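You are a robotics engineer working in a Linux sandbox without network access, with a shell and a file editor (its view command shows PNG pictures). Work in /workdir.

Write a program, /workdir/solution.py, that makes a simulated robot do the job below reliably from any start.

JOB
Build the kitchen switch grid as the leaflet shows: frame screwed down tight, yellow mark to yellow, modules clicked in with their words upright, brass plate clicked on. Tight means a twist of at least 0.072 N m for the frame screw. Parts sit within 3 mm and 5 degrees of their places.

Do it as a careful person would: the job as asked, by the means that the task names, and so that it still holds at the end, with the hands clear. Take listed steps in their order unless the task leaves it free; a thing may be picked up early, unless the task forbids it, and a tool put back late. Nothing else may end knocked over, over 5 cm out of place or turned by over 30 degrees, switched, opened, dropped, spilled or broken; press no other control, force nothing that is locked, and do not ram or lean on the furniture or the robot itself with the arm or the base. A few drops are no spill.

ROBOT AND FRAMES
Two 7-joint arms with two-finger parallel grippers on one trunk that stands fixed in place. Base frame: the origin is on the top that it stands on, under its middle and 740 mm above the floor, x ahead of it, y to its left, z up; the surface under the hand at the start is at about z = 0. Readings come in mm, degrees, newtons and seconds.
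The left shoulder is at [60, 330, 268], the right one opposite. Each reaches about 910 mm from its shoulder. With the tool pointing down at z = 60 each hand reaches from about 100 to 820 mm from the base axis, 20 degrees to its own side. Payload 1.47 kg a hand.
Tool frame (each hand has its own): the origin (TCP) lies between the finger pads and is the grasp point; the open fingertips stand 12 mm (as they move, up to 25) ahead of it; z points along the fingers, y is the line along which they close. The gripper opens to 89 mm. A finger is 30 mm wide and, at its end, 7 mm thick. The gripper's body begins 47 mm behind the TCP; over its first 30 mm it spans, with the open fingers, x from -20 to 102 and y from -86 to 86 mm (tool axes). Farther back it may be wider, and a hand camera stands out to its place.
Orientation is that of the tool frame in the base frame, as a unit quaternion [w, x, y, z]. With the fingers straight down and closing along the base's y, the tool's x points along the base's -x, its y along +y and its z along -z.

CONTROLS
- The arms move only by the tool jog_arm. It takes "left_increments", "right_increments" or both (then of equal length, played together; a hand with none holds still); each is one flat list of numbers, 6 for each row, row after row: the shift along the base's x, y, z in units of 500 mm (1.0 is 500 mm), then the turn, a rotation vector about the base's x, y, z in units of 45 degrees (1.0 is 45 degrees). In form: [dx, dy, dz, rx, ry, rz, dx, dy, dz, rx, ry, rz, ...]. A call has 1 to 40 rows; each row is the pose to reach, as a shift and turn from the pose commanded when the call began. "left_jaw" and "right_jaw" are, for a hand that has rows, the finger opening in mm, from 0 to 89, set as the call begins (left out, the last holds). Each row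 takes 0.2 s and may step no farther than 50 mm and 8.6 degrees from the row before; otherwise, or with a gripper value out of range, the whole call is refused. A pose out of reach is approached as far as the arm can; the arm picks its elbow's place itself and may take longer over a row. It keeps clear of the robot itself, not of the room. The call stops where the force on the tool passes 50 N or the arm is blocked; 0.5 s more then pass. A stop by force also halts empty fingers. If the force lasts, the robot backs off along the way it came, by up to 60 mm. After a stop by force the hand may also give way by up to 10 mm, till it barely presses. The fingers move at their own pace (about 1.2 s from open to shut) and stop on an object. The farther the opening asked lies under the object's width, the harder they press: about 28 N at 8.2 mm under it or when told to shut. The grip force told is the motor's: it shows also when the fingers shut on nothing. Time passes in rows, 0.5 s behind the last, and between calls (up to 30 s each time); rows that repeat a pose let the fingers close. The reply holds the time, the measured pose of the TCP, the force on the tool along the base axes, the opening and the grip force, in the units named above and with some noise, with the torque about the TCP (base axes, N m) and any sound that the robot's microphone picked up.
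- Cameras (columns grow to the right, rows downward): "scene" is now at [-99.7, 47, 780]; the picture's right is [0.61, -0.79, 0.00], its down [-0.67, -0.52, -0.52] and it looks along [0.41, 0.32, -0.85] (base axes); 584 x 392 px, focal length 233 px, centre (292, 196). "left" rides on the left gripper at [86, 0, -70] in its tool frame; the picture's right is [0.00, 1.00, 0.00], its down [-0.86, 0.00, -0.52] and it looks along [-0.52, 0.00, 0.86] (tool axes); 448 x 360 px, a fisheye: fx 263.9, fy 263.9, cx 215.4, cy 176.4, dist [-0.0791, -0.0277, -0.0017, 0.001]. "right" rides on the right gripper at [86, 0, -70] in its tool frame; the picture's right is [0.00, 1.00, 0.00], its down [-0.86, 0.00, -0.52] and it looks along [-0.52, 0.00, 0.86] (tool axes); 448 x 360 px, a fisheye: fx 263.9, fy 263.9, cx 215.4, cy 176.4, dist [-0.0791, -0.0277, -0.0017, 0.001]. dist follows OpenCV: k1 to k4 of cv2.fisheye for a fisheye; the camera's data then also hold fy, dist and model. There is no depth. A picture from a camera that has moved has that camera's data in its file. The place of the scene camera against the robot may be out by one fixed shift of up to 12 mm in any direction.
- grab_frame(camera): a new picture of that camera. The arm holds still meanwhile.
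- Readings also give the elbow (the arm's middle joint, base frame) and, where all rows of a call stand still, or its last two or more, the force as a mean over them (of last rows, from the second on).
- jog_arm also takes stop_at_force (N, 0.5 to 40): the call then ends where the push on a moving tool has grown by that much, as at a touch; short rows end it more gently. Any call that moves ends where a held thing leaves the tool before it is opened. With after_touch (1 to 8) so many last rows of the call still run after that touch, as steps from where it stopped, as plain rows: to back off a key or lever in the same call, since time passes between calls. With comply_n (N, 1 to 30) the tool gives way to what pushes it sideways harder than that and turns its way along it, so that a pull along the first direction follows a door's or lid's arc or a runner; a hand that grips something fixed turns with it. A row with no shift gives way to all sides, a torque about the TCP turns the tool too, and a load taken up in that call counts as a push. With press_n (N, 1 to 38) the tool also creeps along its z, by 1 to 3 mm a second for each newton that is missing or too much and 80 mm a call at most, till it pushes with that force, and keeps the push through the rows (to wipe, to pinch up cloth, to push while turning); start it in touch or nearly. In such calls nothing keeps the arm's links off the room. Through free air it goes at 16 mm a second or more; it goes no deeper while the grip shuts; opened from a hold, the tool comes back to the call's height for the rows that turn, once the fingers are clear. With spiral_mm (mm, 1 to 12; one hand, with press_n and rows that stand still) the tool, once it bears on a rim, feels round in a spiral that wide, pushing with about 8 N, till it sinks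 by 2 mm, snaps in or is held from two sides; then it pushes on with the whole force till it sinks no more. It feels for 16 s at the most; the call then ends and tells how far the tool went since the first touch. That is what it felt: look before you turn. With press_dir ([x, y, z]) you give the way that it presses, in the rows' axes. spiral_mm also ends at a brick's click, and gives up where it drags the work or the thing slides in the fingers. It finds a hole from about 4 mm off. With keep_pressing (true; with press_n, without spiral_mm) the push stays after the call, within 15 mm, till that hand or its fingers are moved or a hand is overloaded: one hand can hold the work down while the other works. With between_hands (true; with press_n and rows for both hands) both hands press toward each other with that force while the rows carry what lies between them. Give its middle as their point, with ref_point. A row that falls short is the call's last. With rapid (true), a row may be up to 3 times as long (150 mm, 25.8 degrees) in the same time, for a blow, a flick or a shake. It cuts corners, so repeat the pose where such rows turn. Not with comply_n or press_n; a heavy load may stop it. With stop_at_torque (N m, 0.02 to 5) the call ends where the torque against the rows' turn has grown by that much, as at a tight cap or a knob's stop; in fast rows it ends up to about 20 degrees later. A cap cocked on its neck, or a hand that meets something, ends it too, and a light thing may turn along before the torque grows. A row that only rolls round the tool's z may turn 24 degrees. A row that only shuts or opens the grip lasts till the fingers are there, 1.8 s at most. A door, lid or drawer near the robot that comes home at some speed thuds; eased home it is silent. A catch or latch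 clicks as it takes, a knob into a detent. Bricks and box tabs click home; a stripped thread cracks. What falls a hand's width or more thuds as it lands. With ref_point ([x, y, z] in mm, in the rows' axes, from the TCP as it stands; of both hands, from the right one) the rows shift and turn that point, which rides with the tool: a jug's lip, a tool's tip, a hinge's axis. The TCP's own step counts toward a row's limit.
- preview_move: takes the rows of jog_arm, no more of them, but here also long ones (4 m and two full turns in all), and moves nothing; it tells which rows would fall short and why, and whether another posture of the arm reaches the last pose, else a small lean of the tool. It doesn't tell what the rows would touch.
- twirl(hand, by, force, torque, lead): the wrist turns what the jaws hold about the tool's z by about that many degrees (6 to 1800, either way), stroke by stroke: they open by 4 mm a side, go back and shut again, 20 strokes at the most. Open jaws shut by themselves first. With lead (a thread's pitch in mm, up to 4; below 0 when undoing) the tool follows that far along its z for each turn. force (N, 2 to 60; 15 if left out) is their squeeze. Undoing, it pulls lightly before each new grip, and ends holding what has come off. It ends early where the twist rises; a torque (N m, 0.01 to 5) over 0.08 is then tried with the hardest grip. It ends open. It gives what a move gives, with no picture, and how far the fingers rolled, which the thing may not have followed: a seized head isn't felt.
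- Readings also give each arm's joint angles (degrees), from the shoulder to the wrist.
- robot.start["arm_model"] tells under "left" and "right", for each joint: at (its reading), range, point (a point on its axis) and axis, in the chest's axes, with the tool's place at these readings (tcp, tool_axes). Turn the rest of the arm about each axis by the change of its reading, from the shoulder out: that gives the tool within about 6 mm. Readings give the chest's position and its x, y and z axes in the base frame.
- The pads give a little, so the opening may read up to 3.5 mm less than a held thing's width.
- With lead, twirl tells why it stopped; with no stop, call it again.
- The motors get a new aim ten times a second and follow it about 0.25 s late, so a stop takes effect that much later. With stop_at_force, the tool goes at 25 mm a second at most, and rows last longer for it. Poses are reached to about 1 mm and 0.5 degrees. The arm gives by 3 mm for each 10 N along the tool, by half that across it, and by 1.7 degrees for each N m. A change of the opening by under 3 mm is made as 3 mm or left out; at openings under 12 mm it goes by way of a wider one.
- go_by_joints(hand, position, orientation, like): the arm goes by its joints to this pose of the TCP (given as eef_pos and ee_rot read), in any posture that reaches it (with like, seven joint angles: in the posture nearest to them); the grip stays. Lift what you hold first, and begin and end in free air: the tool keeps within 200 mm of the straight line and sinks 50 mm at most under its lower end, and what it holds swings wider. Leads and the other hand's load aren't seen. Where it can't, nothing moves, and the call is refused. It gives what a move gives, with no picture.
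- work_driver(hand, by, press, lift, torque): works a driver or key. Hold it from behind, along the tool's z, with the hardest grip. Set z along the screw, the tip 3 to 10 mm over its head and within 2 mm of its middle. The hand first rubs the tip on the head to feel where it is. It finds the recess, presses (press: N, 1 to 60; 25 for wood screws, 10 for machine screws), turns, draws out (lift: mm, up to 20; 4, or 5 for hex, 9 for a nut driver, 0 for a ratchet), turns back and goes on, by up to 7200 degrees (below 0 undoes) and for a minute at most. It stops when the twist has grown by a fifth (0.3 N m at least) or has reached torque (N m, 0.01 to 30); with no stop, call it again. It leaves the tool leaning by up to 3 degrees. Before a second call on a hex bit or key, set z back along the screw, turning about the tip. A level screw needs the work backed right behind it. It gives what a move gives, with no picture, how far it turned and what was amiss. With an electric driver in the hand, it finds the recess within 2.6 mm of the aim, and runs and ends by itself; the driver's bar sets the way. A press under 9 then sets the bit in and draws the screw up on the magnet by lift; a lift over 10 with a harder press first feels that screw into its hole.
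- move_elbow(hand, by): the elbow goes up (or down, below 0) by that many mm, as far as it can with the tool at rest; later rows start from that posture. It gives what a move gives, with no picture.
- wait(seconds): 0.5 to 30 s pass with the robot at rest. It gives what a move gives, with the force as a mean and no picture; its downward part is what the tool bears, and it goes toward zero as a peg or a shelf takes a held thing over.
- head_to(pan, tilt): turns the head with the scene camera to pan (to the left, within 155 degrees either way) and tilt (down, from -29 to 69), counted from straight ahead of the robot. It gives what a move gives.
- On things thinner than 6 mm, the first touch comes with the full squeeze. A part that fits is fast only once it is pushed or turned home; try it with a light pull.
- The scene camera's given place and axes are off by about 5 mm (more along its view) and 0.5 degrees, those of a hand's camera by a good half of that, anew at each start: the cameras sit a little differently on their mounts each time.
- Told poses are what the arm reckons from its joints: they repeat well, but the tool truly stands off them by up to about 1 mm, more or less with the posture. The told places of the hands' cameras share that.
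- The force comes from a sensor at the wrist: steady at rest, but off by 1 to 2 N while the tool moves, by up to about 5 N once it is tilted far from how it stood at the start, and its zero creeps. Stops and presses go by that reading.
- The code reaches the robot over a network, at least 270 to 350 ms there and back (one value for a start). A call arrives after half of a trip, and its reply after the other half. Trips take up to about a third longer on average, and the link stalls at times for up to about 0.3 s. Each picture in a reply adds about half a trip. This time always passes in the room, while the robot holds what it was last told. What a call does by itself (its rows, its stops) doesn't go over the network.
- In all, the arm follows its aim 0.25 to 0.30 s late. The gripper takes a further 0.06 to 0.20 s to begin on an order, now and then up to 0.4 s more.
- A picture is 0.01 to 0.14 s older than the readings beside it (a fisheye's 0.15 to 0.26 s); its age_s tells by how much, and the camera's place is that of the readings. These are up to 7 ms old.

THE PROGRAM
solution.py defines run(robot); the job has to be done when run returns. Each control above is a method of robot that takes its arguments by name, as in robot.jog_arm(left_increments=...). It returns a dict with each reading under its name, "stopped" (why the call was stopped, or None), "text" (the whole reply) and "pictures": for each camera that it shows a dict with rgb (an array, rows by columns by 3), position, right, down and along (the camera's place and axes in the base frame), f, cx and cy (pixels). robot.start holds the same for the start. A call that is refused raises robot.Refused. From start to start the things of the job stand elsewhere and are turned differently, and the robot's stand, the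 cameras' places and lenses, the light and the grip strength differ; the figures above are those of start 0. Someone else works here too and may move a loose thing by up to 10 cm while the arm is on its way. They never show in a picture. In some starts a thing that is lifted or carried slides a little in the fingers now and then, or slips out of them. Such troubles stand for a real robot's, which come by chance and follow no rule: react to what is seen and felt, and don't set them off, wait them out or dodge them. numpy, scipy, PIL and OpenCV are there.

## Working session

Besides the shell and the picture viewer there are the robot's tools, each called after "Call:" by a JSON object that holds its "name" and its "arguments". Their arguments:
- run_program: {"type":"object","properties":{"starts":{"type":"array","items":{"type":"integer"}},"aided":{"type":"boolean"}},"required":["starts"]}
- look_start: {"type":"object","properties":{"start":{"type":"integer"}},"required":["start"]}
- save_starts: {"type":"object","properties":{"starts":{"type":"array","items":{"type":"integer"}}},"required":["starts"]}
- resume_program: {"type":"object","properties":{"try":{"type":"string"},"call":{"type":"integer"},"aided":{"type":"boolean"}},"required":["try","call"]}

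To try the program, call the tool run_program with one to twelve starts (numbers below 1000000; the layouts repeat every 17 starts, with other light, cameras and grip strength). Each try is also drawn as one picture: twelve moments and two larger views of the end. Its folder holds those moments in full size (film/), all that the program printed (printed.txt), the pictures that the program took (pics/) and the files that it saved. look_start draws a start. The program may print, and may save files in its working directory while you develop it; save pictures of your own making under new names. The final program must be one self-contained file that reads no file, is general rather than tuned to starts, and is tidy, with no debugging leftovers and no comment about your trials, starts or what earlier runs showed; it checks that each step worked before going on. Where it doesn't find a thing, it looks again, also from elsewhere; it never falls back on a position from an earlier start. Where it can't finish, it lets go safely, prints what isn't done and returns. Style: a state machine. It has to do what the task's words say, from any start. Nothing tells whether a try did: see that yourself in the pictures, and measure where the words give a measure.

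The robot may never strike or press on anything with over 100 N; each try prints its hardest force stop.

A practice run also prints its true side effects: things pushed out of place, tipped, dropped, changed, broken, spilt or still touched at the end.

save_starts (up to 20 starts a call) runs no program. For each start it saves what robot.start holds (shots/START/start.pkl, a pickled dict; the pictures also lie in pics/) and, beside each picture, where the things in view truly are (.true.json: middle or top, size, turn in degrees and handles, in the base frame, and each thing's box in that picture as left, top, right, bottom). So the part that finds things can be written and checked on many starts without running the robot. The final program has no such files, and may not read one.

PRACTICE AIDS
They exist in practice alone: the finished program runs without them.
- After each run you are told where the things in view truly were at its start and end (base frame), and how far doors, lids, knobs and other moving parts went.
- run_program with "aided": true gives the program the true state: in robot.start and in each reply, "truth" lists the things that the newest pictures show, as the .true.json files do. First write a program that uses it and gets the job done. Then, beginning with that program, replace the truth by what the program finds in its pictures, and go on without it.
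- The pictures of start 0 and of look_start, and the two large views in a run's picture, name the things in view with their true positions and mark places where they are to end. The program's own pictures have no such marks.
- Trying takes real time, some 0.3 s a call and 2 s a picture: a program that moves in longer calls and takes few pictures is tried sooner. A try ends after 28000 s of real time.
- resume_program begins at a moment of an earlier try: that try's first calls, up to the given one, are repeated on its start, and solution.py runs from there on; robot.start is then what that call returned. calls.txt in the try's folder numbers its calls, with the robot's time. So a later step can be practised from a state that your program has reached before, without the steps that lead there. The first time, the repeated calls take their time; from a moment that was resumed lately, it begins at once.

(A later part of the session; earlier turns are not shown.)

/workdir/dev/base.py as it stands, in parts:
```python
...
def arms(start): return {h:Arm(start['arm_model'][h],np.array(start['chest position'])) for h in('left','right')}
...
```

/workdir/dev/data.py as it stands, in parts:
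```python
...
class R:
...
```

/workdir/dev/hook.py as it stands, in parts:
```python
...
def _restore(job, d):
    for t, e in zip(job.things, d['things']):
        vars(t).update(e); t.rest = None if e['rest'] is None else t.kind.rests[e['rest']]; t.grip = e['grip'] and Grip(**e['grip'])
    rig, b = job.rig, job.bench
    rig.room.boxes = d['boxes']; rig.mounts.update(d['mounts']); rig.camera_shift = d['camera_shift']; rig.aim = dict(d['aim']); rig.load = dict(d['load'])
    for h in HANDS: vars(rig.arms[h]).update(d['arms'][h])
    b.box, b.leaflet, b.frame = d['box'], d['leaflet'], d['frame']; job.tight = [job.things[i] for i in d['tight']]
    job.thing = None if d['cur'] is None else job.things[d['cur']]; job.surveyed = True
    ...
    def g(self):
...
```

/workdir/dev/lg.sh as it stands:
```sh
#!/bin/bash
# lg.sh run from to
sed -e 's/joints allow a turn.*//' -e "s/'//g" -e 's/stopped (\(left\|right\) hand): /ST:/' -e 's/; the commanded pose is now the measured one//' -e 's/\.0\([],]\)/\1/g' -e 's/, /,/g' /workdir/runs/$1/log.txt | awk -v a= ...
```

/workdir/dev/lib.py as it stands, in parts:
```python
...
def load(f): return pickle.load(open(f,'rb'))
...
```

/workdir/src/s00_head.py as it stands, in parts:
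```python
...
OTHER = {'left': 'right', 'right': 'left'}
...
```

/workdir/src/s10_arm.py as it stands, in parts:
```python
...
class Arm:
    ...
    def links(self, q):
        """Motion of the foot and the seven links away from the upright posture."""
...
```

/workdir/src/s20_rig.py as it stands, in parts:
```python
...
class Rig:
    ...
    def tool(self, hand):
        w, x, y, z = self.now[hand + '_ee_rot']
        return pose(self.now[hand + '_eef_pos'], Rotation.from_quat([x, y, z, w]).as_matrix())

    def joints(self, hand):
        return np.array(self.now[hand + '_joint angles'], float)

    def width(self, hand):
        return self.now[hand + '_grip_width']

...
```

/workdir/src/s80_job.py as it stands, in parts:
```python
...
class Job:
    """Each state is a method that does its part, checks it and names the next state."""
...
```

Call:
{"name": "run_program", "arguments": {"starts": [0,3,5,6,8,11,12,15], "aided": true}}

```text
start 0: the program ran to its end; ended at 1340 s after 500 calls; force stops 0; side effects: none; picture: runs/028_start0/film.png
truly, at the start (base frame, mm): grid frame middle [177.0, 540.0, 28.0], turned -102.0 degrees; frame screw middle [140.0, -25.0, 3.0], turned -170.0 degrees; frame screw middle [233.0, -42.0, 4.0], turned -75.0 degrees; oven switch middle [17.0, 103.0, 13.0], turned 91.0 degrees; hob switch middle [424.0, 45.0, 13.0], turned 67.0 degrees; fridge switch middle [245.0, 136.0, 13.0], turned -172.0 degrees; neon indicator middle [257.0, 56.0, 13.0], turned 88.0 degrees; fuse module middle [171.0, 68.0, 12.0], turned -62.0 degrees; fuse module middle [103.0, 175.0, 12.0], turned 57.0 degrees; brass cover plate middle [426.0, 553.0, 27.0], turned -61.0 degrees; batten rest middle [426.0, 553.0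, 11.0], turned -61.0 degrees; leaflet middle [573.0, 217.0, 133.0], turned -89.0 degrees; screw block middle [365.0, 85.0, 10.0], turned -90.0 degrees; batten rest middle [177.0, 540.0, 11.0], turned -102.0 degrees; cross screwdriver middle [302.0, -129.0, 15.0], turned -23.0 degrees
truly, at the end (base frame, mm): grid frame middle [291.0, 299.0, 56.0], turned -90.0 degrees; oven switch middle [322.0, 330.0, 59.0], turned -90.0 degrees; hob switch middle [322.0, 299.0, 59.0], turned -90.0 degrees; fridge switch middle [322.0, 268.0, 59.0], turned -90.0 degrees; neon indicator middle [260.0, 330.0, 59.0], turned -90.0 degrees; fuse module middle [260.0, 268.0, 58.0], turned -90.0 degrees; fuse module middle [260.0, 299.0, 58.0], turned -90.0 degrees; brass cover plate middle [291.0, 299.0, 67.0], turned -90.0 degrees; batten rest middle [426.0, 553.0, 11.0], turned -61.0 degrees; batten rest middle [177.0, 540.0, 11.0], turned -102.0 degrees; leaflet middle [573.0, 217.0, 133.0], turned -89.0 degrees
FIT: the right arm was stopped on its way: stopped (right hand): the held thing left the tool; the commanded pose is now the measured one
The switch grid is built.
sim 1340.3 calls 500

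start 3: the program ran to its end; ended at 1666 s after 664 calls; force stops 0; side effects: none; picture: runs/028_start3/film.png
truly, at the start (base frame, mm): grid frame middle [295.0, 185.0, 28.0], turned -117.0 degrees; frame screw middle [352.0, -349.0, 3.0], turned -22.0 degrees; oven switch middle [119.0, -220.0, 13.0], turned -55.0 degrees; hob switch middle [140.0, -140.0, 13.0], turned -61.0 degrees; fridge switch middle [256.0, -220.0, 13.0], turned -121.0 degrees; neon indicator middle [434.0, -395.0, 13.0], turned -4.0 degrees; fuse module middle [189.0, -230.0, 12.0], turned 169.0 degrees; fuse module middle [476.0, 44.0, 12.0], turned 19.0 degrees; brass cover plate middle [542.0, 188.0, 27.0], turned -73.0 degrees; screw block middle [415.0, -265.0, 10.0], turned -90.0 degrees; cross screwdriver middle [209.0, -463.0, 15.0], turned -30.0 degrees; batten rest middle [295.0, 185.0, 11.0], turned -117.0 degrees; leaflet middle [661.0, -199.0, 133.0], turned -89.0 degrees; batten rest middle [542.0, 188.0, 11.0], turned -73.0 degrees
truly, at the end (base frame, mm): grid frame middle [340.0, -50.0, 56.0], turned -90.0 degrees; oven switch middle [371.0, -19.0, 59.0], turned -90.0 degrees; hob switch middle [371.0, -50.0, 59.0], turned -90.0 degrees; fridge switch middle [371.0, -81.0, 60.0], turned -90.0 degrees; neon indicator middle [309.0, -20.0, 59.0], turned -90.0 degrees; fuse module middle [309.0, -82.0, 58.0], turned -90.0 degrees; fuse module middle [309.0, -51.0, 58.0], turned -90.0 degrees; brass cover plate middle [340.0, -50.0, 67.0], turned -90.0 degrees; cross screwdriver middle [210.0, -464.0, 15.0], turned -31.0 degrees; screw block middle [415.0, -265.0, 10.0], turned -90.0 degrees; masking tape middle [690.0, 530.0, 13.0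], turned -90.0 degrees; batten rest middle [295.0, 185.0, 11.0], turned -117.0 degrees
HAND_OVER: the right screw does not show in the right hand
HAND_OVER: the right screw does not show in the right hand
HAND_OVER: the right screw does not show in the right hand
FIT: the right screw sits askew in the fingers
FIT: the right screw does not go into its place
PICK: the fingers close to 0.0 mm on the hob switch
PICK: the hob switch is not where it was
HAND_OVER: go_by_joints was refused: it found no way there; nothing moved
HAND_OVER: go_by_joints was refused: it found no way there; nothing moved
HAND_OVER: go_by_joints was refused: it found no way there; nothing moved
The switch grid is built.
sim 1665.3 calls 656

start 5: the program ran to its end; ended at 1348 s after 518 calls; force stops 0; side effects: none; picture: runs/028_start5/film.png
truly, at the start (base frame, mm): grid frame middle [253.0, 316.0, 28.0], turned -113.0 degrees; frame screw middle [349.0, -263.0, 3.0], turned -51.0 degrees; oven switch middle [493.0, -20.0, 13.0], turned -158.0 degrees; hob switch middle [132.0, 109.0, 13.0], turned 146.0 degrees; fridge switch middle [279.0, -246.0, 13.0], turned 176.0 degrees; neon indicator middle [103.0, -35.0, 13.0], turned -170.0 degrees; fuse module middle [170.0, -18.0, 12.0], turned -80.0 degrees; fuse module middle [497.0, -173.0, 12.0], turned -17.0 degrees; brass cover plate middle [460.0, 328.0, 27.0], turned -87.0 degrees; screw block middle [415.0, -165.0, 10.0], turned -90.0 degrees; batten rest middle [460.0, 328.0, 11.0], turned -87.0 degrees; batten rest middle [253.0, 316.0, 11.0], turned -113.0 degrees; cross screwdriver middle [370.0, -345.0, 15.0], turned -13.0 degrees; leaflet middle [648.0, -137.0, 133.0], turned -88.0 degrees
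truly, at the end (base frame, mm): grid frame middle [340.0, 50.0, 56.0], turned -90.0 degrees; oven switch middle [372.0, 81.0, 59.0], turned -90.0 degrees; hob switch middle [372.0, 50.0, 59.0], turned -90.0 degrees; fridge switch middle [372.0, 19.0, 59.0], turned -90.0 degrees; neon indicator middle [310.0, 81.0, 59.0], turned -90.0 degrees; fuse module middle [310.0, 50.0, 58.0], turned -90.0 degrees; fuse module middle [310.0, 19.0, 58.0], turned -90.0 degrees; brass cover plate middle [340.0, 50.0, 67.0], turned -90.0 degrees; cross screwdriver middle [370.0, -345.0, 15.0], turned -13.0 degrees; batten rest middle [460.0, 327.0, 11.0], turned -87.0 degrees; batten rest middle [253.0, 316.0, 11.0], turned -113.0 degrees; screw block middle [415.0, -165.0, 10.0], turned -90.0 degrees; masking tape middle [690.0, 630.0, 13.0], turned -90.0 degrees
HAND_OVER: the right screw does not show in the right hand
The switch grid is built.
sim 1348.3 calls 518

start 6: the program ran to its end; ended at 1792 s after 741 calls; force stops 0; side effects: none; picture: runs/028_start6/film.png
truly, at the start (base frame, mm): grid frame middle [227.0, 267.0, 28.0], turned -115.0 degrees; frame screw middle [270.0, -315.0, 3.0], turned -144.0 degrees; frame screw middle [130.0, -243.0, 3.0], turned 84.0 degrees; oven switch middle [222.0, -82.0, 13.0], turned -85.0 degrees; hob switch middle [156.0, -148.0, 13.0], turned 134.0 degrees; fridge switch middle [168.0, 41.0, 13.0], turned 27.0 degrees; neon indicator middle [337.0, -149.0, 13.0], turned -94.0 degrees; fuse module middle [397.0, -246.0, 12.0], turned 163.0 degrees; fuse module middle [491.0, 29.0, 12.0], turned -157.0 degrees; brass cover plate middle [475.0, 320.0, 27.0], turned -68.0 degrees; screw block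 middle [415.0, -165.0, 10.0], turned -90.0 degrees; batten rest middle [475.0, 320.0, 11.0], turned -68.0 degrees; cross screwdriver middle [335.0, -373.0, 15.0], turned 9.0 degrees; leaflet middle [638.0, -50.0, 133.0], turned -90.0 degrees; batten rest middle [227.0, 267.0, 11.0], turned -115.0 degrees
truly, at the end (base frame, mm): grid frame middle [339.0, 50.0, 56.0], turned -90.0 degrees; oven switch middle [371.0, 81.0, 60.0], turned -90.0 degrees; hob switch middle [371.0, 50.0, 60.0], turned -90.0 degrees; fridge switch middle [371.0, 19.0, 59.0], turned -90.0 degrees; neon indicator middle [309.0, 81.0, 59.0], turned -90.0 degrees; fuse module middle [309.0, 19.0, 58.0], turned -90.0 degrees; fuse module middle [309.0, 50.0, 58.0], turned -90.0 degrees; brass cover plate middle [339.0, 50.0, 67.0], turned -90.0 degrees; cross screwdriver middle [334.0, -372.0, 15.0], turned 7.0 degrees; batten rest middle [476.0, 317.0, 11.0], turned -68.0 degrees; batten rest middle [227.0, 267.0, 11.0], turned -115.0 degrees; screw block middle [415.0, -165.0, 10.0], turned -90.0 degrees; masking tape middle [690.0, 630.0, 13.0], turned -90.0 degrees
PICK: the fingers close to 0.0 mm on the right screw
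HAND_OVER: the right screw does not show in the left hand
HAND_OVER: the right screw does not show in the left hand
HAND_OVER: the right screw does not show in the left hand
HAND_OVER: the right screw does not show in the left hand
HAND_OVER: the right screw does not show in the left hand
FIT: the oven switch does not click in
FIT: the oven switch does not click in
FIT: the right hand was stopped: stopped in row 1 (right hand): the held thing left the tool; the commanded pose is now the measured one
HAND_OVER: go_by_joints was refused: it found no way there; nothing moved
HAND_OVER: go_by_joints was refused: it found no way there; nothing moved
HAND_OVER: go_by_joints was refused: it found no way there; nothing moved
FIT: go_by_joints was refused: it found no way there; nothing moved
FIT: go_by_joints was refused: it found no way there; nothing moved
FIT: go_by_joints was refused: it found no way there; nothing moved
PICK: the left hand was stopped: stopped in row 6 (left hand): the held thing left the tool; the commanded pose is now the measured one
PICK: the fingers close to 0.0 mm on the brass plate
PICK: the left hand was stopped: stopped in row 6 (left hand): the held thing left the tool; the commanded pose is now the measured one
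The switch grid is built.
sim 1791.7 calls 733

start 8: the program ran to its end; ended at 1278 s after 490 calls; force stops 0; side effects: none; picture: runs/028_start8/film.png
truly, at the start (base frame, mm): grid frame middle [768.0, 67.0, 28.0], turned -159.0 degrees; frame screw middle [305.0, -46.0, 3.0], turned 89.0 degrees; frame screw middle [322.0, 63.0, 3.0], turned -89.0 degrees; oven switch middle [282.0, 177.0, 13.0], turned 171.0 degrees; hob switch middle [389.0, -184.0, 13.0], turned -93.0 degrees; fridge switch middle [406.0, 136.0, 13.0], turned 97.0 degrees; neon indicator middle [231.0, -147.0, 13.0], turned -141.0 degrees; fuse module middle [603.0, 87.0, 12.0], turned -15.0 degrees; fuse module middle [506.0, 130.0, 12.0], turned -163.0 degrees; brass cover plate middle [820.0, -203.0, 27.0], turned 179.0 degrees; leaflet middle [458.0, -350.0, 133.0], turned -176.0 degrees; screw block middle [335.0, -115.0, 10.0], turned 180.0 degrees; cross screwdriver middle [127.0, 1.0, 15.0], turned -108.0 degrees
truly, at the end (base frame, mm): grid frame middle [551.0, -40.0, 56.0], turned -180.0 degrees; oven switch middle [582.0, -71.0, 59.0], turned -180.0 degrees; hob switch middle [551.0, -71.0, 59.0], turned 180.0 degrees; fridge switch middle [520.0, -70.0, 59.0], turned 180.0 degrees; neon indicator middle [582.0, -8.0, 59.0], turned -180.0 degrees; fuse module middle [551.0, -8.0, 58.0], turned -180.0 degrees; fuse module middle [520.0, -8.0, 58.0], turned -180.0 degrees; brass cover plate middle [551.0, -40.0, 67.0], turned 0.0 degrees; leaflet middle [458.0, -350.0, 133.0], turned -176.0 degrees; screw block middle [335.0, -115.0, 10.0], turned 180.0 degrees
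HAND_OVER: the left screw does not show in the left hand
HAND_OVER: the right screw does not show in the right hand
The switch grid is built.
sim 1278.1 calls 488

start 11: the program ran to its end; ended at 1506 s after 512 calls; force stops 0; side effects: none; picture: runs/028_start11/film.png
truly, at the start (base frame, mm): grid frame middle [296.0, 322.0, 28.0], turned -121.0 degrees; frame screw middle [312.0, -180.0, 3.0], turned -112.0 degrees; oven switch middle [495.0, -152.0, 13.0], turned -174.0 degrees; hob switch middle [146.0, -69.0, 13.0], turned 67.0 degrees; fridge switch middle [116.0, -199.0, 13.0], turned -166.0 degrees; neon indicator middle [258.0, -111.0, 13.0], turned -10.0 degrees; fuse module middle [475.0, -58.0, 12.0], turned 116.0 degrees; fuse module middle [241.0, -228.0, 12.0], turned -131.0 degrees; brass cover plate middle [555.0, 276.0, 27.0], turned -100.0 degrees; cross screwdriver middle [372.0, -377.0, 15.0], turned -23.0 degrees; screw block middle [415.0, -165.0, 10.0], turned -90.0 degrees; leaflet middle [660.0, -59.0, 133.0], turned -91.0 degrees; batten rest middle [555.0, 276.0, 11.0], turned -100.0 degrees; batten rest middle [296.0, 322.0, 11.0], turned -121.0 degrees
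truly, at the end (base frame, mm): grid frame middle [340.0, 50.0, 56.0], turned -89.0 degrees; oven switch middle [371.0, 81.0, 59.0], turned -89.0 degrees; hob switch middle [371.0, 50.0, 59.0], turned -89.0 degrees; fridge switch middle [372.0, 19.0, 59.0], turned -89.0 degrees; neon indicator middle [309.0, 81.0, 59.0], turned -89.0 degrees; fuse module middle [310.0, 50.0, 58.0], turned -89.0 degrees; fuse module middle [310.0, 19.0, 58.0], turned -89.0 degrees; brass cover plate middle [340.0, 50.0, 67.0], turned -89.0 degrees; cross screwdriver middle [374.0, -373.0, 15.0], turned -22.0 degrees; batten rest middle [296.0, 322.0, 11.0], turned -121.0 degrees; batten rest middle [555.0, 276.0, 11.0], turned -100.0 degrees; screw block middle [415.0, -165.0, 10.0], turned -90.0 degrees; masking tape middle [690.0, 630.0, 13.0], turned -90.0 degrees
HAND_OVER: go_by_joints was refused: it found no way there; nothing moved
HAND_OVER: go_by_joints was refused: it found no way there; nothing moved
HAND_OVER: go_by_joints was refused: it found no way there; nothing moved
The switch grid is built.
sim 1506.2 calls 509

start 12: the program ran to its end; ended at 937 s after 301 calls; force stops 0; side effects: none; picture: runs/028_start12/film.png
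truly, at the start (base frame, mm): grid frame middle [252.0, 213.0, 28.0], turned -110.0 degrees; oven switch middle [397.0, -199.0, 13.0], turned -54.0 degrees; hob switch middle [215.0, -17.0, 13.0], turned 54.0 degrees; fridge switch middle [141.0, -67.0, 13.0], turned 71.0 degrees; neon indicator middle [231.0, -211.0, 13.0], turned 65.0 degrees; fuse module middle [196.0, -435.0, 12.0], turned -12.0 degrees; fuse module middle [486.0, 3.0, 12.0], turned -4.0 degrees; brass cover plate middle [491.0, 187.0, 27.0], turned -75.0 degrees; batten rest middle [252.0, 213.0, 11.0], turned -110.0 degrees; leaflet middle [642.0, -143.0, 133.0], turned -91.0 degrees; batten rest middle [491.0, 187.0, 11.0], turned -75.0 degrees; screw block middle [415.0, -265.0, 10.0], turned -90.0 degrees; cross screwdriver middle [364.0, -433.0, 15.0], turned -16.0 degrees
truly, at the end (base frame, mm): grid frame middle [340.0, -50.0, 56.0], turned -90.0 degrees; oven switch middle [173.0, 76.0, 13.0], turned -179.0 degrees; hob switch middle [215.0, -17.0, 13.0], turned 54.0 degrees; fridge switch middle [141.0, -67.0, 13.0], turned 71.0 degrees; neon indicator middle [231.0, -211.0, 13.0], turned 65.0 degrees; fuse module middle [196.0, -435.0, 12.0], turned -12.0 degrees; fuse module middle [486.0, 3.0, 12.0], turned -4.0 degrees; brass cover plate middle [491.0, 187.0, 27.0], turned -75.0 degrees; cross screwdriver middle [360.0, -429.0, 15.0], turned -16.0 degrees; screw block middle [415.0, -265.0, 10.0], turned -90.0 degrees; batten rest middle [252.0, 213.0, 11.0], turned -110.0 degrees; masking tape middle [690.0, 530.0, 13.0], turned -90.0 degrees; batten rest middle [491.0, 187.0, 11.0], turned -75.0 degrees
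HAND_OVER: go_by_joints was refused: it found no way there; nothing moved
HAND_OVER: go_by_joints was refused: it found no way there; nothing moved
HAND_OVER: go_by_joints was refused: it found no way there; nothing moved
HAND_OVER: go_by_joints was refused: it found no way there; nothing moved
HAND_OVER: go_by_joints was refused: it found no way there; nothing moved
HAND_OVER: go_by_joints was refused: it found no way there; nothing moved
HAND_OVER: go_by_joints was refused: it found no way there; nothing moved
HAND_OVER: go_by_joints was refused: it found no way there; nothing moved
Not done: oven switch not fitted, hob switch not fitted, fridge switch not fitted, neon not fitted, middle fuse not fitted, right fuse not fitted, brass plate not fitted
sim 936.6 calls 293

start 15: the program ran to its end; ended at 1433 s after 548 calls; force stops 0; side effects: none; picture: runs/028_start15/film.png
truly, at the start (base frame, mm): grid frame middle [221.0, 478.0, 28.0], turned -70.0 degrees; frame screw middle [331.0, -29.0, 3.0], turned -77.0 degrees; frame screw middle [255.0, -124.0, 4.0], turned 164.0 degrees; oven switch middle [499.0, 118.0, 13.0], turned 82.0 degrees; hob switch middle [180.0, 92.0, 13.0], turned -23.0 degrees; fridge switch middle [121.0, -1.0, 13.0], turned 112.0 degrees; neon indicator middle [483.0, -71.0, 13.0], turned 51.0 degrees; fuse module middle [262.0, 57.0, 12.0], turned 101.0 degrees; fuse module middle [431.0, 109.0, 13.0], turned 81.0 degrees; brass cover plate middle [473.0, 491.0, 27.0], turned -73.0 degrees; leaflet middle [643.0, 137.0, 133.0], turned -91.0 degrees; screw block middle [415.0, 35.0, 10.0], turned -90.0 degrees; cross screwdriver middle [347.0, -169.0, 15.0], turned -1.0 degrees; batten rest middle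 [221.0, 478.0, 11.0], turned -70.0 degrees; batten rest middle [473.0, 491.0, 11.0], turned -73.0 degrees
truly, at the end (base frame, mm): grid frame middle [341.0, 250.0, 56.0], turned -90.0 degrees; oven switch middle [372.0, 281.0, 59.0], turned -90.0 degrees; hob switch middle [372.0, 250.0, 59.0], turned -90.0 degrees; fridge switch middle [372.0, 219.0, 59.0], turned -90.0 degrees; neon indicator middle [310.0, 281.0, 60.0], turned -90.0 degrees; fuse module middle [310.0, 219.0, 58.0], turned -90.0 degrees; fuse module middle [310.0, 250.0, 58.0], turned -90.0 degrees; brass cover plate middle [341.0, 250.0, 67.0], turned -90.0 degrees; leaflet middle [643.0, 137.0, 133.0], turned -91.0 degrees; batten rest middle [473.0, 491.0, 11.0], turned -73.0 degrees; screw block middle [415.0, 35.0, 10.0], turned -90.0 degrees; batten rest middle [221.0, 478.0, 11.0], turned -70.0 degrees; cross screwdriver middle [346.0, -167.0, 15.0], turned -1.0 degrees
HAND_OVER: the left screw does not show in the right hand
HAND_OVER: the left screw does not show in the right hand
HAND_OVER: the left screw does not show in the right hand
FIT: go_by_joints was refused: it found no way there; nothing moved
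FIT: go_by_joints was refused: it found no way there; nothing moved
FIT: go_by_joints was refused: it found no way there; nothing moved
The switch grid is built.
sim 1432.3 calls 545
```

View /workdir/runs/028_start5/film.png

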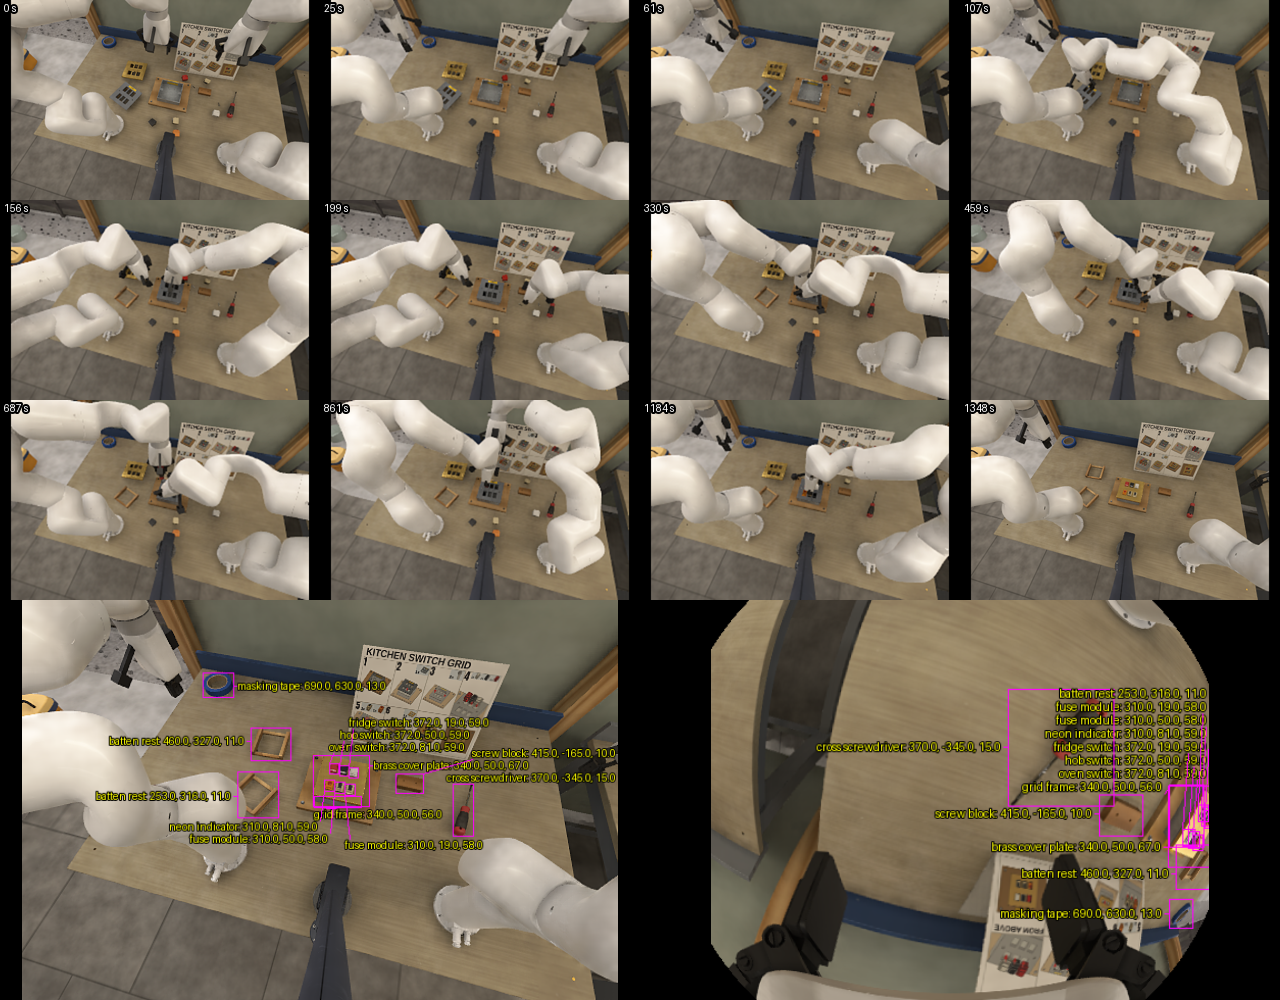

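```bash
cd /workdir; ls runs/028_start12 | head -8; ls runs/028_start12 | wc -l; grep -n "REFUSED\|^==" runs/028_start12/log.txt | tail -32 | cut -c1-200; dev/lg.sh 028_start12 250 293 200; tail -12 runs/028_start12/calls.txt | cut -c1-300
```

```text
calls.txt
film
film.png
log.txt
pics
printed.txt
s0000_find_box.st
s0001_survey.st
102
255:== pick_ovenswitch call 218 cpu 31
266:== shift_ovenswitch call 226 cpu 32
275:== pick_ovenswitch call 233 cpu 33
286:== hand_over_ovenswitch call 241 cpu 34
288:   REFUSED go_by_joints go_by_joints was refused: it found no way there; nothing moved
290:== recover_ovenswitch call 242 cpu 35
292:== hand_over_ovenswitch call 243 cpu 35
294:   REFUSED go_by_joints go_by_joints was refused: it found no way there; nothing moved
296:== recover_ovenswitch call 244 cpu 35
298:== hand_over_ovenswitch call 245 cpu 35
300:   REFUSED go_by_joints go_by_joints was refused: it found no way there; nothing moved
302:== recover_ovenswitch call 246 cpu 36
304:== shift_ovenswitch call 247 cpu 36
312:== pick_ovenswitch call 253 cpu 36
323:== hand_over_ovenswitch call 261 cpu 38
325:   REFUSED go_by_joints go_by_joints was refused: it found no way there; nothing moved
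327:== recover_ovenswitch call 262 cpu 38
329:== hand_over_ovenswitch call 263 cpu 38
331:   REFUSED go_by_joints go_by_joints was refused: it found no way there; nothing moved
333:== recover_ovenswitch call 264 cpu 39
335:== hand_over_ovenswitch call 265 cpu 39
337:   REFUSED go_by_joints go_by_joints was refused: it found no way there; nothing moved
339:== recover_ovenswitch call 266 cpu 39
341:== shift_ovenswitch call 267 cpu 39
349:== pick_ovenswitch call 273 cpu 39
360:== hand_over_ovenswitch call 281 cpu 41
362:   REFUSED go_by_joints go_by_joints was refused: it found no way there; nothing moved
364:== recover_ovenswitch call 282 cpu 41
366:== hand_over_ovenswitch call 283 cpu 41
368:   REFUSED go_by_joints go_by_joints was refused: it found no way there; nothing moved
370:== give_up_ovenswitch call 284 cpu 42
378:== clear_ovenswitch call 290 cpu 42
  250 t858 jog_a r {stop_at_force: 2.5,d: [0,0,-21,0,0,0]} [157,74.7,25.8] F [-0.6,0.2,0.3] Tz -0.03 w 36.0 stopped in row 12 (right hand): the force on the tool changed by as much as was asked; the c
  251 t860 jog_a r {right_jaw: 52,d: [0,0,0,0,0,0]} [157,74.7,25.7] F [-0.5,0.1,-0.1] Tz -0.03 w 52.0  
  252 t862 jog_a r {d: [-0.2,-0.1,74.9,0,0,0]} [156.6,74.3,100.8] F [-0.2,0.4,-0.1] Tz -0.02 w 52.0  
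  253 snap right
   settle 0.49 rest 0 [1.1,0.4,-0.1] 0
== pick_ovenswitch call 253 cpu 36
  255 t867 jog_a r {right_jaw: 52,d: [0,0,0,0,0,0]} [157.8,74.9,100.6] F [-0.4,0,-0.1] Tz -0.02 w 52.0  
  256 preview every row is in reach
   grip right pass 36 52 lean 0 [172.9,75,12.5] True
  257 snap right
   settle 0.54 rest 0 [-0.1,0.1,0] 0
  258 t869 jog_a r {d: [-0.2,0.4,-39.8,-0.1,0.1,-0]} [157.8,75.3,61.1] F [-0.3,0.4,-0.1] Tz -0.03 w 52.0  
  259 t874 jog_a r {stop_at_force: 3,d: [0,-0,-35,0,0,0]} [157.7,75.3,25.6] F [-0.4,0.2,0.1] Tz -0.02 w 52.0  
  260 t876 jog_a r {right_jaw: 0,d: [0,0,0,0,0,0]} [157.7,75.3,25.9] F [-0.3,0.3,0.3] Tz -0.02 w 36.0  
  261 t878 jog_a r {d: [-0,0,70,0,0,0]} [158,75.7,96.3] F [-0.3,0.1,-0.3] Tz -0.02 w 36.0  
== hand_over_ovenswitch call 261 cpu 38
  262 t880 jog_a l {left_jaw: 46,d: [0,0,0,0,0,0]} [300.4,173.4,326.4] F [0.3,1.7,1.8] Tz 0.01 w 45.6  
   REFUSED go_by_joints go_by_joints was refused: it found no way there; nothing moved
!! TROUBLE Trouble go_by_joints was refused: it found no way there; nothing moved
== recover_ovenswitch call 262 cpu 38
  263 t881 wait r {seconds: 0.5} [158,75.6,96.1] F [-0.2,0.3,-0.4] Tz -0.02 w 36.0  
== hand_over_ovenswitch call 263 cpu 38
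  264 t883 jog_a l {left_jaw: 46,d: [0,0,0,0,0,0]} [300.4,173.4,326.4] F [0.2,1.6,1.8] Tz 0.01 w 45.6  
   REFUSED go_by_joints go_by_joints was refused: it found no way there; nothing moved
!! TROUBLE Trouble go_by_joints was refused: it found no way there; nothing moved
== recover_ovenswitch call 264 cpu 39
  265 t885 wait r {seconds: 0.5} [158,75.6,96.1] F [-0.5,0.2,-0.5] Tz -0.02 w 36.0  
== hand_over_ovenswitch call 265 cpu 39
  266 t887 jog_a l {left_jaw: 46,d: [0,0,0,0,0,0]} [300.4,173.4,326.4] F [0.1,1.8,1.7] Tz 0.02 w 45.6  
   REFUSED go_by_joints go_by_joints was refused: it found no way there; nothing moved
!! TROUBLE Trouble go_by_joints was refused: it found no way there; nothing moved
== recover_ovenswitch call 266 cpu 39
  267 t888 wait r {seconds: 0.5} [158,75.6,96.1] F [-0.3,0.5,-0.5] Tz -0.02 w 36.0  
== shift_ovenswitch call 267 cpu 39
  269 t891 jog_a r {d: [0.3,-0.2,-55,0.1,-0,-0.2]} [156.7,74.7,40.3] F [-0.3,0.4,0.2] Tz -0.02 w 36.0  
  270 t894 jog_a r {stop_at_force: 2.5,d: [0,0,-21,0,0,0]} [157,74.9,25.9] F [-0.3,0.4,0.5] Tz -0.02 w 36.0 stopped in row 12 (right hand): the force on the tool changed by as much as was asked; the c
  271 t896 jog_a r {right_jaw: 52,d: [0,0,0,0,0,0]} [157,74.9,25.9] F [-0.4,0.5,-0.1] Tz -0.02 w 52.0  
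  272 t898 jog_a r {d: [-0.2,-0.1,75,0,0,0]} [156.5,74.1,101.1] F [-0.5,0.3,-0.1] Tz -0.02 w 52.0  
  273 snap right
   settle 0.55 rest 0 [0.1,0.6,-0.1] -1
== pick_ovenswitch call 273 cpu 39
  275 t903 jog_a r {right_jaw: 52,d: [0,0,0,0,0,0]} [156.8,75.2,100.8] F [-0.5,0.5,0] Tz -0.02 w 52.0  
  276 preview every row is in reach
   grip right pass 36 52 lean 0 [171.9,75.2,12.5] True
  277 snap right
   settle 0.51 rest 0 [-0.1,-0.3,0] -1
  278 t905 jog_a r {d: [0,0.1,-40,-0.1,0,-0.9]} [156.7,75.2,60.4] F [-0.6,0.3,0] Tz -0.02 w 52.0  
  279 t910 jog_a r {stop_at_force: 3,d: [0,-0,-35,0,0,0]} [157.2,75.6,26] F [-0.2,0.3,0.2] Tz -0.02 w 52.0  
  280 t912 jog_a r {right_jaw: 0,d: [0,0,0,0,0,0]} [157.1,75.3,25.8] F [-0.3,0.1,0.4] Tz -0.02 w 36.0  
  281 t914 jog_a r {d: [-0,0,70,0,0,0]} [157.3,75.4,96] F [-0.1,0.4,-0.5] Tz -0.02 w 36.0  
== hand_over_ovenswitch call 281 cpu 41
  282 t916 jog_a l {left_jaw: 46,d: [0,0,0,0,0,0]} [300.4,173.4,326.4] F [0.2,1.7,1.8] Tz 0.02 w 45.6  
   REFUSED go_by_joints go_by_joints was refused: it found no way there; nothing moved
!! TROUBLE Trouble go_by_joints was refused: it found no way there; nothing moved
== recover_ovenswitch call 282 cpu 41
  283 t917 wait r {seconds: 0.5} [157.2,75.4,95.8] F [-0.3,0.5,-0.5] Tz -0.02 w 36.0  
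== hand_over_ovenswitch call 283 cpu 41
  284 t919 jog_a l {left_jaw: 46,d: [0,0,0,0,0,0]} [300.4,173.4,326.4] F [0.2,1.7,1.7] Tz 0.02 w 45.6  
   REFUSED go_by_joints go_by_joints was refused: it found no way there; nothing moved
!! TROUBLE Trouble go_by_joints was refused: it found no way there; nothing moved
== give_up_ovenswitch call 284 cpu 42
  286 t922 jog_a r {d: [0,0.3,-54.9,0.2,-0,0.2]} [157,74.5,40.7] F [-0.2,0.3,-0.1] Tz -0.03 w 36.0  
  287 t926 jog_a r {stop_at_force: 2.5,d: [0,0,-21,0,0,0]} [157.3,75.3,25.8] F [-0.4,0.3,0.3] Tz -0.03 w 36.0 stopped in row 12 (right hand): the force on the tool changed by as much as was asked; the
  288 t927 jog_a r {right_jaw: 52,d: [0,0,0,0,0,0]} [157.2,75.3,25.8] F [-0.4,0.4,0.1] Tz -0.03 w 52.0  
  289 t929 jog_a r {d: [-0.1,-0.3,75,0,0,0]} [157.1,74.4,101.2] F [-0.4,0.4,-0.3] Tz -0.03 w 52.0  
  290 snap right
   settle 0.47 rest 0 [-0.3,0.9,-0.1] 1
== clear_ovenswitch call 290 cpu 42
282 915.6 s jog_arm
283 917.3 s wait
284 919.2 s jog_arm
285 920.7 s go_by_joints
286 922.1 s jog_arm
287 925.5 s jog_arm
288 927.3 s jog_arm
289 929.1 s jog_arm
290 929.5 s grab_frame
291 931.6 s go_by_joints
292 933.0 s go_by_joints
293 936.6 s go_by_joints
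```

```bash
cd /workdir/dev; cat rs.py; cat > t3.py <<'E'
from rs import *
import glob,re
class Stop(Exception): pass
for run in sorted(glob.glob('/workdir/runs/028*')):
    L=open(run+'/log.txt').read().split('\n');last=None;seen=set()
    for i,l in enumerate(L):
        if l.startswith('=='): last=l;k=i
        if 'REFUSED go_by' in l:
            tag,n=last.split()[1],int(last.split()[3])
            if tag in seen: continue
            seen.add(tag)
            print(run[-7:],last,'|',[x[:60] for x in L[k+1:i]])
E
python3 t3.py
```

```text
from data import *
from h1 import toolof,TN,MID
src=open('hook.py').read()
exec(src[src.index('def _restore'):src.index('_snap = ')])
_J={}
def job_at(f):
    """job restored to the state saved with picture f, and its view"""
    d=load(f)
    if 'j' not in _J: _J['j']=Job(R(load('/workdir/shots/1/start.pkl')))
    j=_J['j'];import copy as c;_restore(j,c.deepcopy(d['state']));j.rig.now=d['read']
    v=View(j.rig,d['cam'],d);v.rgb=d['rgb'];v.truth=d.get('truth');v.f=f
    return j,v
def pics(run,pat): return sorted(glob.glob(f'/workdir/runs/{run}/v*{pat}*.pkl'))
start11 == hand_over_screwdriver call 159 cpu 27 | ["  160 t739 jog_a l {'left_jaw': 55.0, 'd': [0.0, 0.0, 0.0, 0"]
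start12 == hand_over_ovenswitch call 241 cpu 34 | ["  242 t843 jog_a l {'left_jaw': 46.0, 'd': [0.0, 0.0, 0.0, 0"]
start15 == fit_fridgeswitch call 349 cpu 50 | []
_start3 == pick_ovenswitch call 318 cpu 40 | ['  319 t942 go_by r {} [363.2, -153.5, 296.0] F [-0.3, -0.7, ', '  320 t946 go_by l {} [151.0, -156.9, 149.6] F [-0.2, 0.4, -']
_start3 == hand_over_rightfuse call 573 cpu 68 | ["  574 t1497 jog_a r {'right_jaw': 46.0, 'd': [0.0, 0.0, 0.0,", '  575 t1499 go_by l {} [138.1, -166.7, 146.0] F [0.1, 0.1, -']
_start6 == pick_rightscrew call 120 cpu 24 | ['  121 t436 go_by r {} [363.2, -154.8, 295.9] F [0.2, 0.1, 0.', '  122 t440 go_by l {} [178.8, -178.0, 147.9] F [-0.1, 0.0, 0']
_start6 == hand_over_ovenswitch call 403 cpu 46 | ["  404 t1129 jog_a r {'right_jaw': 46.0, 'd': [0.0, 0.0, 0.0,", '  405 t1131 go_by l {} [291.7, 284.9, 133.7] F [0.0, 0.5, 0.']
_start6 == fit_neon call 545 cpu 59 | []
_start8 == put_back_screwdriver call 208 cpu 31 | []
```

```bash
cd /workdir/dev; grep -h "REFUSED" ../runs/028*/log.txt | sort | uniq -c | cut -c1-250; cat >> rs.py <<'E'
def job_st(f):
    d=load(f);n=int(f.split('start')[1].split('/')[0])
    j=Job(R(load('/workdir/shots/1/start.pkl')));import copy as c;_restore(j,c.deepcopy(d));j.rig.now=d['read'];return j
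E
cat > t3.py <<'E'
from rs import *
class Stop(Exception): pass
def show(run,tag,state,skip=0):
    j=job_st(glob.glob(f'/workdir/runs/{run}/{tag}*.st')[0]);rig=j.rig;N=[0]
    def follow(hand,route):
        for q in route:
            a=rig.joints(hand);T=rig.arms[hand].tcp(q);qs=np.linspace(a,q,30)
            tcp=(rig.arms[hand].links(qs)[:,7]@rig.arms[hand].tool)[:,:3,3]
            print(run,hand,'from',a.round(),rig.tool(hand)[:3,3].round(),'\n    to',q.round(),T[:3,3].round(),T[:3,2].round(2),'gaps',[round(float(g(hand,qs).min())) for g in (rig.room_gap,rig.body_gap,rig.arm_gap)],'at end',[round(float(g(hand,q).min())) for g in (rig.room_gap,rig.body_gap,rig.arm_gap)],'zmin',tcp[:,2].min().round(),'dev',np.linalg.norm(tcp-np.linspace(tcp[0],tcp[-1],30),axis=1).max().round())
            x,y,z,w=Rotation.from_matrix(T[:3,:3]).as_quat();rig.now=dict(rig.now);rig.now.update({hand+'_eef_pos':list(T[:3,3]),hand+'_ee_rot':[w,x,y,z],hand+'_joint angles':list(q)})
            N[0]+=1
            if N[0]>skip: raise Stop
    rig.follow=follow
    def jaws(h,o): rig.now=dict(rig.now);rig.now[h+'_grip_width']=o
    rig.jaws=jaws
    try: getattr(j,state)()
    except Stop: print()
show('028_start11','s0159_hand','hand_over')
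show('028_start12','s0241_hand','hand_over')
show('028_start12','s0281_hand','hand_over')
show('028_start15','s0349_fit','fit')
show('028_start3','s0318_pick','pick',2)
show('028_start3','s0573_hand','hand_over',1)
show('028_start6','s0120_pick','pick',2)
show('028_start6','s0403_hand','hand_over',1)
show('028_start6','s0545_fit','fit')
show('028_start8','s0208_put','put_back')
E
python3 t3.py
```

```text
     32    REFUSED go_by_joints go_by_joints was refused: it found no way there; nothing moved
028_start11 right from [ -8. -24.   2. 164.   1.  40.  16.] [ 340. -362.   97.] 
    to [ 111.  -83.  -30.  174.  -71.   74. -105.] [209. -74. 237.] [ 0.52  0.44 -0.73] gaps [66, 82, 26] at end [107, 82, 32] zmin 97.0 dev 29.0

028_start12 right from [ 47.   2.  30. 139.  -2.  39.  77.] [157.  74.  96.] 
    to [  57.   -2.    0.  144.   87.   21. -112.] [300.  79. 138.] [-0.    0.67 -0.75] gaps [71, 76, 60] at end [79, 185, 70] zmin 96.0 dev 37.0

028_start12 right from [ 74.   2.   3. 138.  -0.  40.  78.] [157.  75.  96.] 
    to [  57.   -2.    0.  144.   87.   21. -112.] [300.  79. 138.] [-0.    0.67 -0.75] gaps [72, 76, 60] at end [79, 185, 70] zmin 96.0 dev 38.0

028_start15 left from [ 60. -17.   8. 156. -84.  17. -73.] [221. -54. 162.] 
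    to [ 20. -22.   0. 152.  -0.  50. 109.] [370. 220. 152.] [-0. -0. -1.] gaps [32, 60, 27] at end [32, 193, 260] zmin 152.0 dev 84.0

028_start3 right from [-36. -11.  -2. 152.  -4.  69.  -4.] [ 220. -471.   96.] 
    to [ 30. -25.   0. 130.   0.  75.  -4.] [ 364. -155.  295.] [ 0.  0. -1.] gaps [52, 138, 274] at end [209, 277, 274] zmin 96.0 dev 80.0
028_start3 left from [  -3.  -41.  -11.  162.   51.   80. -121.] [300. 192. 246.] 
    to [ 81.   3.   0. 132. -13.  32.  37.] [ 151. -157.  150.] [ 0.15 -0.21 -0.97] gaps [70, 89, 33] at end [101, 89, 71] zmin 150.0 dev 120.0
028_start3 left from [ 81.   3.   0. 132. -13.  32.  37.] [ 151. -157.  150.] 
    to [ 86.  18.   0. 121. -16.  29.  44.] [ 116. -218.  101.] [ 0.15 -0.21 -0.97] gaps [52, 22, 19] at end [52, 22, 19] zmin 101.0 dev 3.0

028_start3 left from [  78.   27.    0.  103.   -0.   50. -112.] [ 174. -228.   96.] 
    to [  81.   12.    0.  117.   -0.   51. -110.] [ 139. -167.  146.] [ 0. -0. -1.] gaps [70, 52, 47] at end [120, 73, 54] zmin 97.0 dev 3.0
028_start3 left from [  81.   12.    0.  117.   -0.   51. -110.] [ 139. -167.  146.] 
    to [ 43. -10.   0. 150.  50.  59.  49.] [206.  13. 138.] [-0.51 -0.43 -0.75] gaps [53, 73, 38] at end [71, 101, 140] zmin 133.0 dev 28.0

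028_start6 right from [ 57.  16.   0. 114.   0.  51.  34.] [341. 106. 127.] 
    to [ 30. -25.   0. 130.   0.  75.  34.] [ 364. -154.  295.] [-0. -0. -1.] gaps [38, 242, 65] at end [238, 271, 317] zmin 128.0 dev 34.0
028_start6 left from [ 20. -70.   0. 169.  13.  65. 142.] [265. 210. 229.] 
    to [ 77.  15.   0. 112.   0.  53. 100.] [ 178. -179.  148.] [-0. -0. -1.] gaps [110, 78, 32] at end [110, 96, 77] zmin 148.0 dev 100.0
028_start6 left from [ 77.  15.   0. 112.   0.  53. 100.] [ 178. -179.  148.] 
    to [ 82.  28.   0. 101.   0.  51. 105.] [ 143. -239.   99.] [-0. -0. -1.] gaps [66, 30, 30] at end [66, 30, 30] zmin 99.0 dev 3.0

028_start6 left from [ 76.   1. -29. 148. -39.  66. 152.] [327. 224.  85.] 
    to [ 75. -23. -29. 159. -45.  81. 152.] [291. 285. 134.] [ 0.15  0.69 -0.71] gaps [40, 130, 266] at end [85, 130, 317] zmin 85.0 dev 4.0
028_start6 left from [ 75. -23. -29. 159. -45.  81. 152.] [291. 285. 134.] 
    to [  46.   -2.    0.  150.  117.   45. -149.] [300. -70. 146.] [-0.   -0.9  -0.43] gaps [30, 55, 197] at end [79, 181, 197] zmin 101.0 dev 153.0

028_start6 left from [128. -55. -46. 171. -91.  64. -76.] [172.  14. 162.] 
    to [ 54. -31.   0. 150.  -0.  61. 145.] [239.  80. 201.] [ 0. -0. -1.] gaps [71, 57, 31] at end [92, 171, 70] zmin 163.0 dev 60.0

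028_start8 left from [ 40. -29.   5. 162.  69.  34.  80.] [279.  21. 186.] 
    to [ 73. -18.   0. 159.  -0.  39. -36.] [153.  33.  97.] [ 0.  0. -1.] gaps [66, 45, 35] at end [66, 45, 81] zmin 97.0 dev 23.0
```

```bash
cd /workdir/dev; cat > t4.py <<'E'
from rs import *
class Stop(Exception): pass
C=[]
def show(run,tag,state,skip=0):
    j=job_st(glob.glob(f'/workdir/runs/{run}/{tag}*.st')[0]);rig=j.rig;N=[0]
    def follow(hand,route):
        for q in route:
            a=rig.joints(hand);T=rig.arms[hand].tcp(q)
            if N[0]==skip: C.append((run[4:]+tag,hand,a.round(1).tolist(),q.round(1).tolist(),rig.joints(OTHER[hand]).round(1).tolist(),round(rig.width(hand)),round(rig.width(OTHER[hand]))));raise Stop
            x,y,z,w=Rotation.from_matrix(T[:3,:3]).as_quat();rig.now=dict(rig.now);rig.now.update({hand+'_eef_pos':list(T[:3,3]),hand+'_ee_rot':[w,x,y,z],hand+'_joint angles':list(q)})
            N[0]+=1
    rig.follow=follow
    def jaws(h,o): rig.now=dict(rig.now);rig.now[h+'_grip_width']=o
    rig.jaws=jaws
    try: getattr(j,state)()
    except Stop: pass
    return j
j=show('028_start11','s0159_hand','hand_over')
show('028_start12','s0281_hand','hand_over')
show('028_start15','s0349_fit','fit')
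show('028_start3','s0573_hand','hand_over',1)
show('028_start6','s0403_hand','hand_over',1)
show('028_start6','s0545_fit','fit')
show('028_start8','s0208_put','put_back')
for c in C: print(c)
print(j.rig.arms['left'].limits)
pickle.dump(C,open('cases.pk','wb'))
E
python3 t4.py; for s in 15 8; do grep -B3 -A6 REFUSED ../runs/028_start$s/log.txt | head -30 | cut -c1-150; done
```

```text
('start11s0159_hand', 'right', [-8.1, -24.5, 1.7, 164.5, 1.1, 39.9, 16.1], [110.8, -82.9, -30.0, 174.2, -70.8, 73.6, -105.2], [24.4, 2.2, 26.2, 132.4, -1.9, 45.7, -28.2], 33, 55)
('start12s0281_hand', 'right', [73.8, 2.3, 2.7, 138.3, -0.2, 39.5, 78.1], [57.5, -1.8, 0.0, 143.7, 86.9, 21.0, -112.1], [12.5, -49.8, -9.4, 150.5, 37.3, 76.9, -91.8], 36, 46)
('start15s0349_fit', 'left', [60.2, -17.3, 8.0, 156.1, -84.5, 17.1, -72.7], [19.6, -21.5, 0.0, 151.6, -0.0, 50.0, 109.5], [21.0, -11.7, -2.8, 139.8, 34.6, 79.0, 43.3], 32, 52)
('start3s0573_hand', 'left', [80.8, 11.6, 0.2, 116.9, -0.1, 51.5, -109.6], [42.9, -10.1, 0.0, 149.6, 50.4, 59.1, 48.7], [30.3, -24.9, -0.4, 129.9, 0.1, 75.0, -43.8], 36, 46)
('start6s0403_hand', 'left', [74.6, -22.9, -28.8, 158.5, -45.2, 80.5, 152.3], [45.8, -1.8, 0.0, 150.3, 117.2, 44.9, -148.9], [20.9, 13.0, -3.6, 104.3, -17.6, 84.4, 142.3], 36, 46)
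('start6s0545_fit', 'left', [128.2, -55.4, -45.6, 170.9, -90.6, 63.9, -75.5], [54.4, -30.9, 0.0, 150.0, -0.0, 61.0, 144.8], [38.7, -15.1, -5.8, 144.1, 40.8, 70.8, 52.5], 32, 52)
('start8s0208_put', 'left', [40.1, -29.4, 5.4, 161.7, 69.3, 33.7, 80.1], [72.7, -17.7, 0.0, 159.1, -0.0, 38.6, -35.9], [7.6, -49.0, 17.6, 158.0, 59.6, 65.9, -93.3], 32, 56)
[[-175.  175.]
 [-116.  118.]
 [-175.  175.]
 [  -3.  181.]
 [-175.  175.]
 [ -95.  178.]
 [-175.  175.]]
  348 t1019 jog_a r {'right_jaw': 52.0, 'd': [0.0, 0.0, 0.0, 0.0, 0.0, 0.0]} [255.8, -83.4, 138.1] F [0.6, -0.3, -0.1] Tz 0.02 w 52.0  
  349 t1021 jog_a r {'d': [38.2, -32.1, 55.9, -0.0, 0.1, -0.1]} [293.6, -115.8, 193.8] F [0.5, -0.7, -0.1] Tz -0.02 w 52.0  
== fit_fridgeswitch call 349 cpu 50
   REFUSED go_by_joints go_by_joints was refused: it found no way there; nothing moved
!! TROUBLE Trouble go_by_joints was refused: it found no way there; nothing moved
== recover_fridgeswitch call 349 cpu 50
  350 t1023 wait r {'seconds': 0.5} [293.5, -115.6, 193.6] F [0.4, -0.6, -0.1] Tz -0.02 w 52.0  
== fit_fridgeswitch call 350 cpu 50
   REFUSED go_by_joints go_by_joints was refused: it found no way there; nothing moved
!! TROUBLE Trouble go_by_joints was refused: it found no way there; nothing moved
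== recover_fridgeswitch call 350 cpu 50
  351 t1024 wait r {'seconds': 0.5} [293.5, -115.6, 193.6] F [0.5, -0.6, -0.1] Tz -0.02 w 52.0  
== fit_fridgeswitch call 351 cpu 50
   REFUSED go_by_joints go_by_joints was refused: it found no way there; nothing moved
!! TROUBLE Trouble go_by_joints was refused: it found no way there; nothing moved
== recover_fridgeswitch call 351 cpu 50
  352 t1026 wait r {'seconds': 0.5} [293.5, -115.6, 193.6] F [0.4, -0.6, -0.1] Tz -0.02 w 52.0  
== shift_fridgeswitch call 352 cpu 50
  353 t1029 go_by r {} [364.0, -504.3, 294.8] F [0.0, -0.3, -0.5] Tz 0.0 w 52.0  
  354 t1032 go_by l {} [291.3, -50.5, 119.4] F [0.1, -0.2, -0.9] Tz 0.0 w 32.0  
  207 t705 jog_a r {'right_jaw': 55.0, 'd': [0.0, 0.0, 0.0, 0.0, 0.0, 0.0]} [279.5, -20.4, 212.0] F [-0.5, -0.2, 0.6] Tz -0.06 w 55.6  
  208 t706 jog_a r {'d': [-0.2, -50.2, 55.5, -0.1, -0.1, 0.1]} [279.0, -71.0, 267.4] F [-0.3, -0.4, 0.6] Tz -0.05 w 55.6  
== put_back_screwdriver call 208 cpu 31
   REFUSED go_by_joints go_by_joints was refused: it found no way there; nothing moved
   REFUSED go_by_joints go_by_joints was refused: it found no way there; nothing moved
  209 t711 go_by l {} [137.2, 48.4, 96.4] F [0.2, -0.2, -0.8] Tz 0.01 w 32.4  
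  210 t712 jog_a l {'d': [0.5, -0.2, -54.4, 0.1, -0.1, 0.2]} [138.5, 48.5, 41.8] F [0.1, -0.3, -0.7] Tz 0.01 w 32.4  
  211 t715 jog_a l {'stop_at_force': 2.5, 'd': [0.0, 0.0, -21.0, 0.0, 0.0, 0.0]} [138.7, 47.7, 27.9] F [0.1, 0.2, -0.4] Tz 0.01 w 32.4 stopped in row 
  212 t717 jog_a l {'left_jaw': 55.0, 'd': [0.0, 0.0, 0.0, 0.0, 0.0, 0.0]} [138.7, 47.7, 27.9] F [0.2, -0.2, -0.6] Tz 0.01 w 55.2  
  213 t719 jog_a l {'d': [0.0, 0.2, 75.0, 0.0, 0.0, 0.0]} [138.6, 48.5, 103.1] F [0.3, -0.2, -0.6] Tz 0.01 w 55.2  
  214 snap left
```

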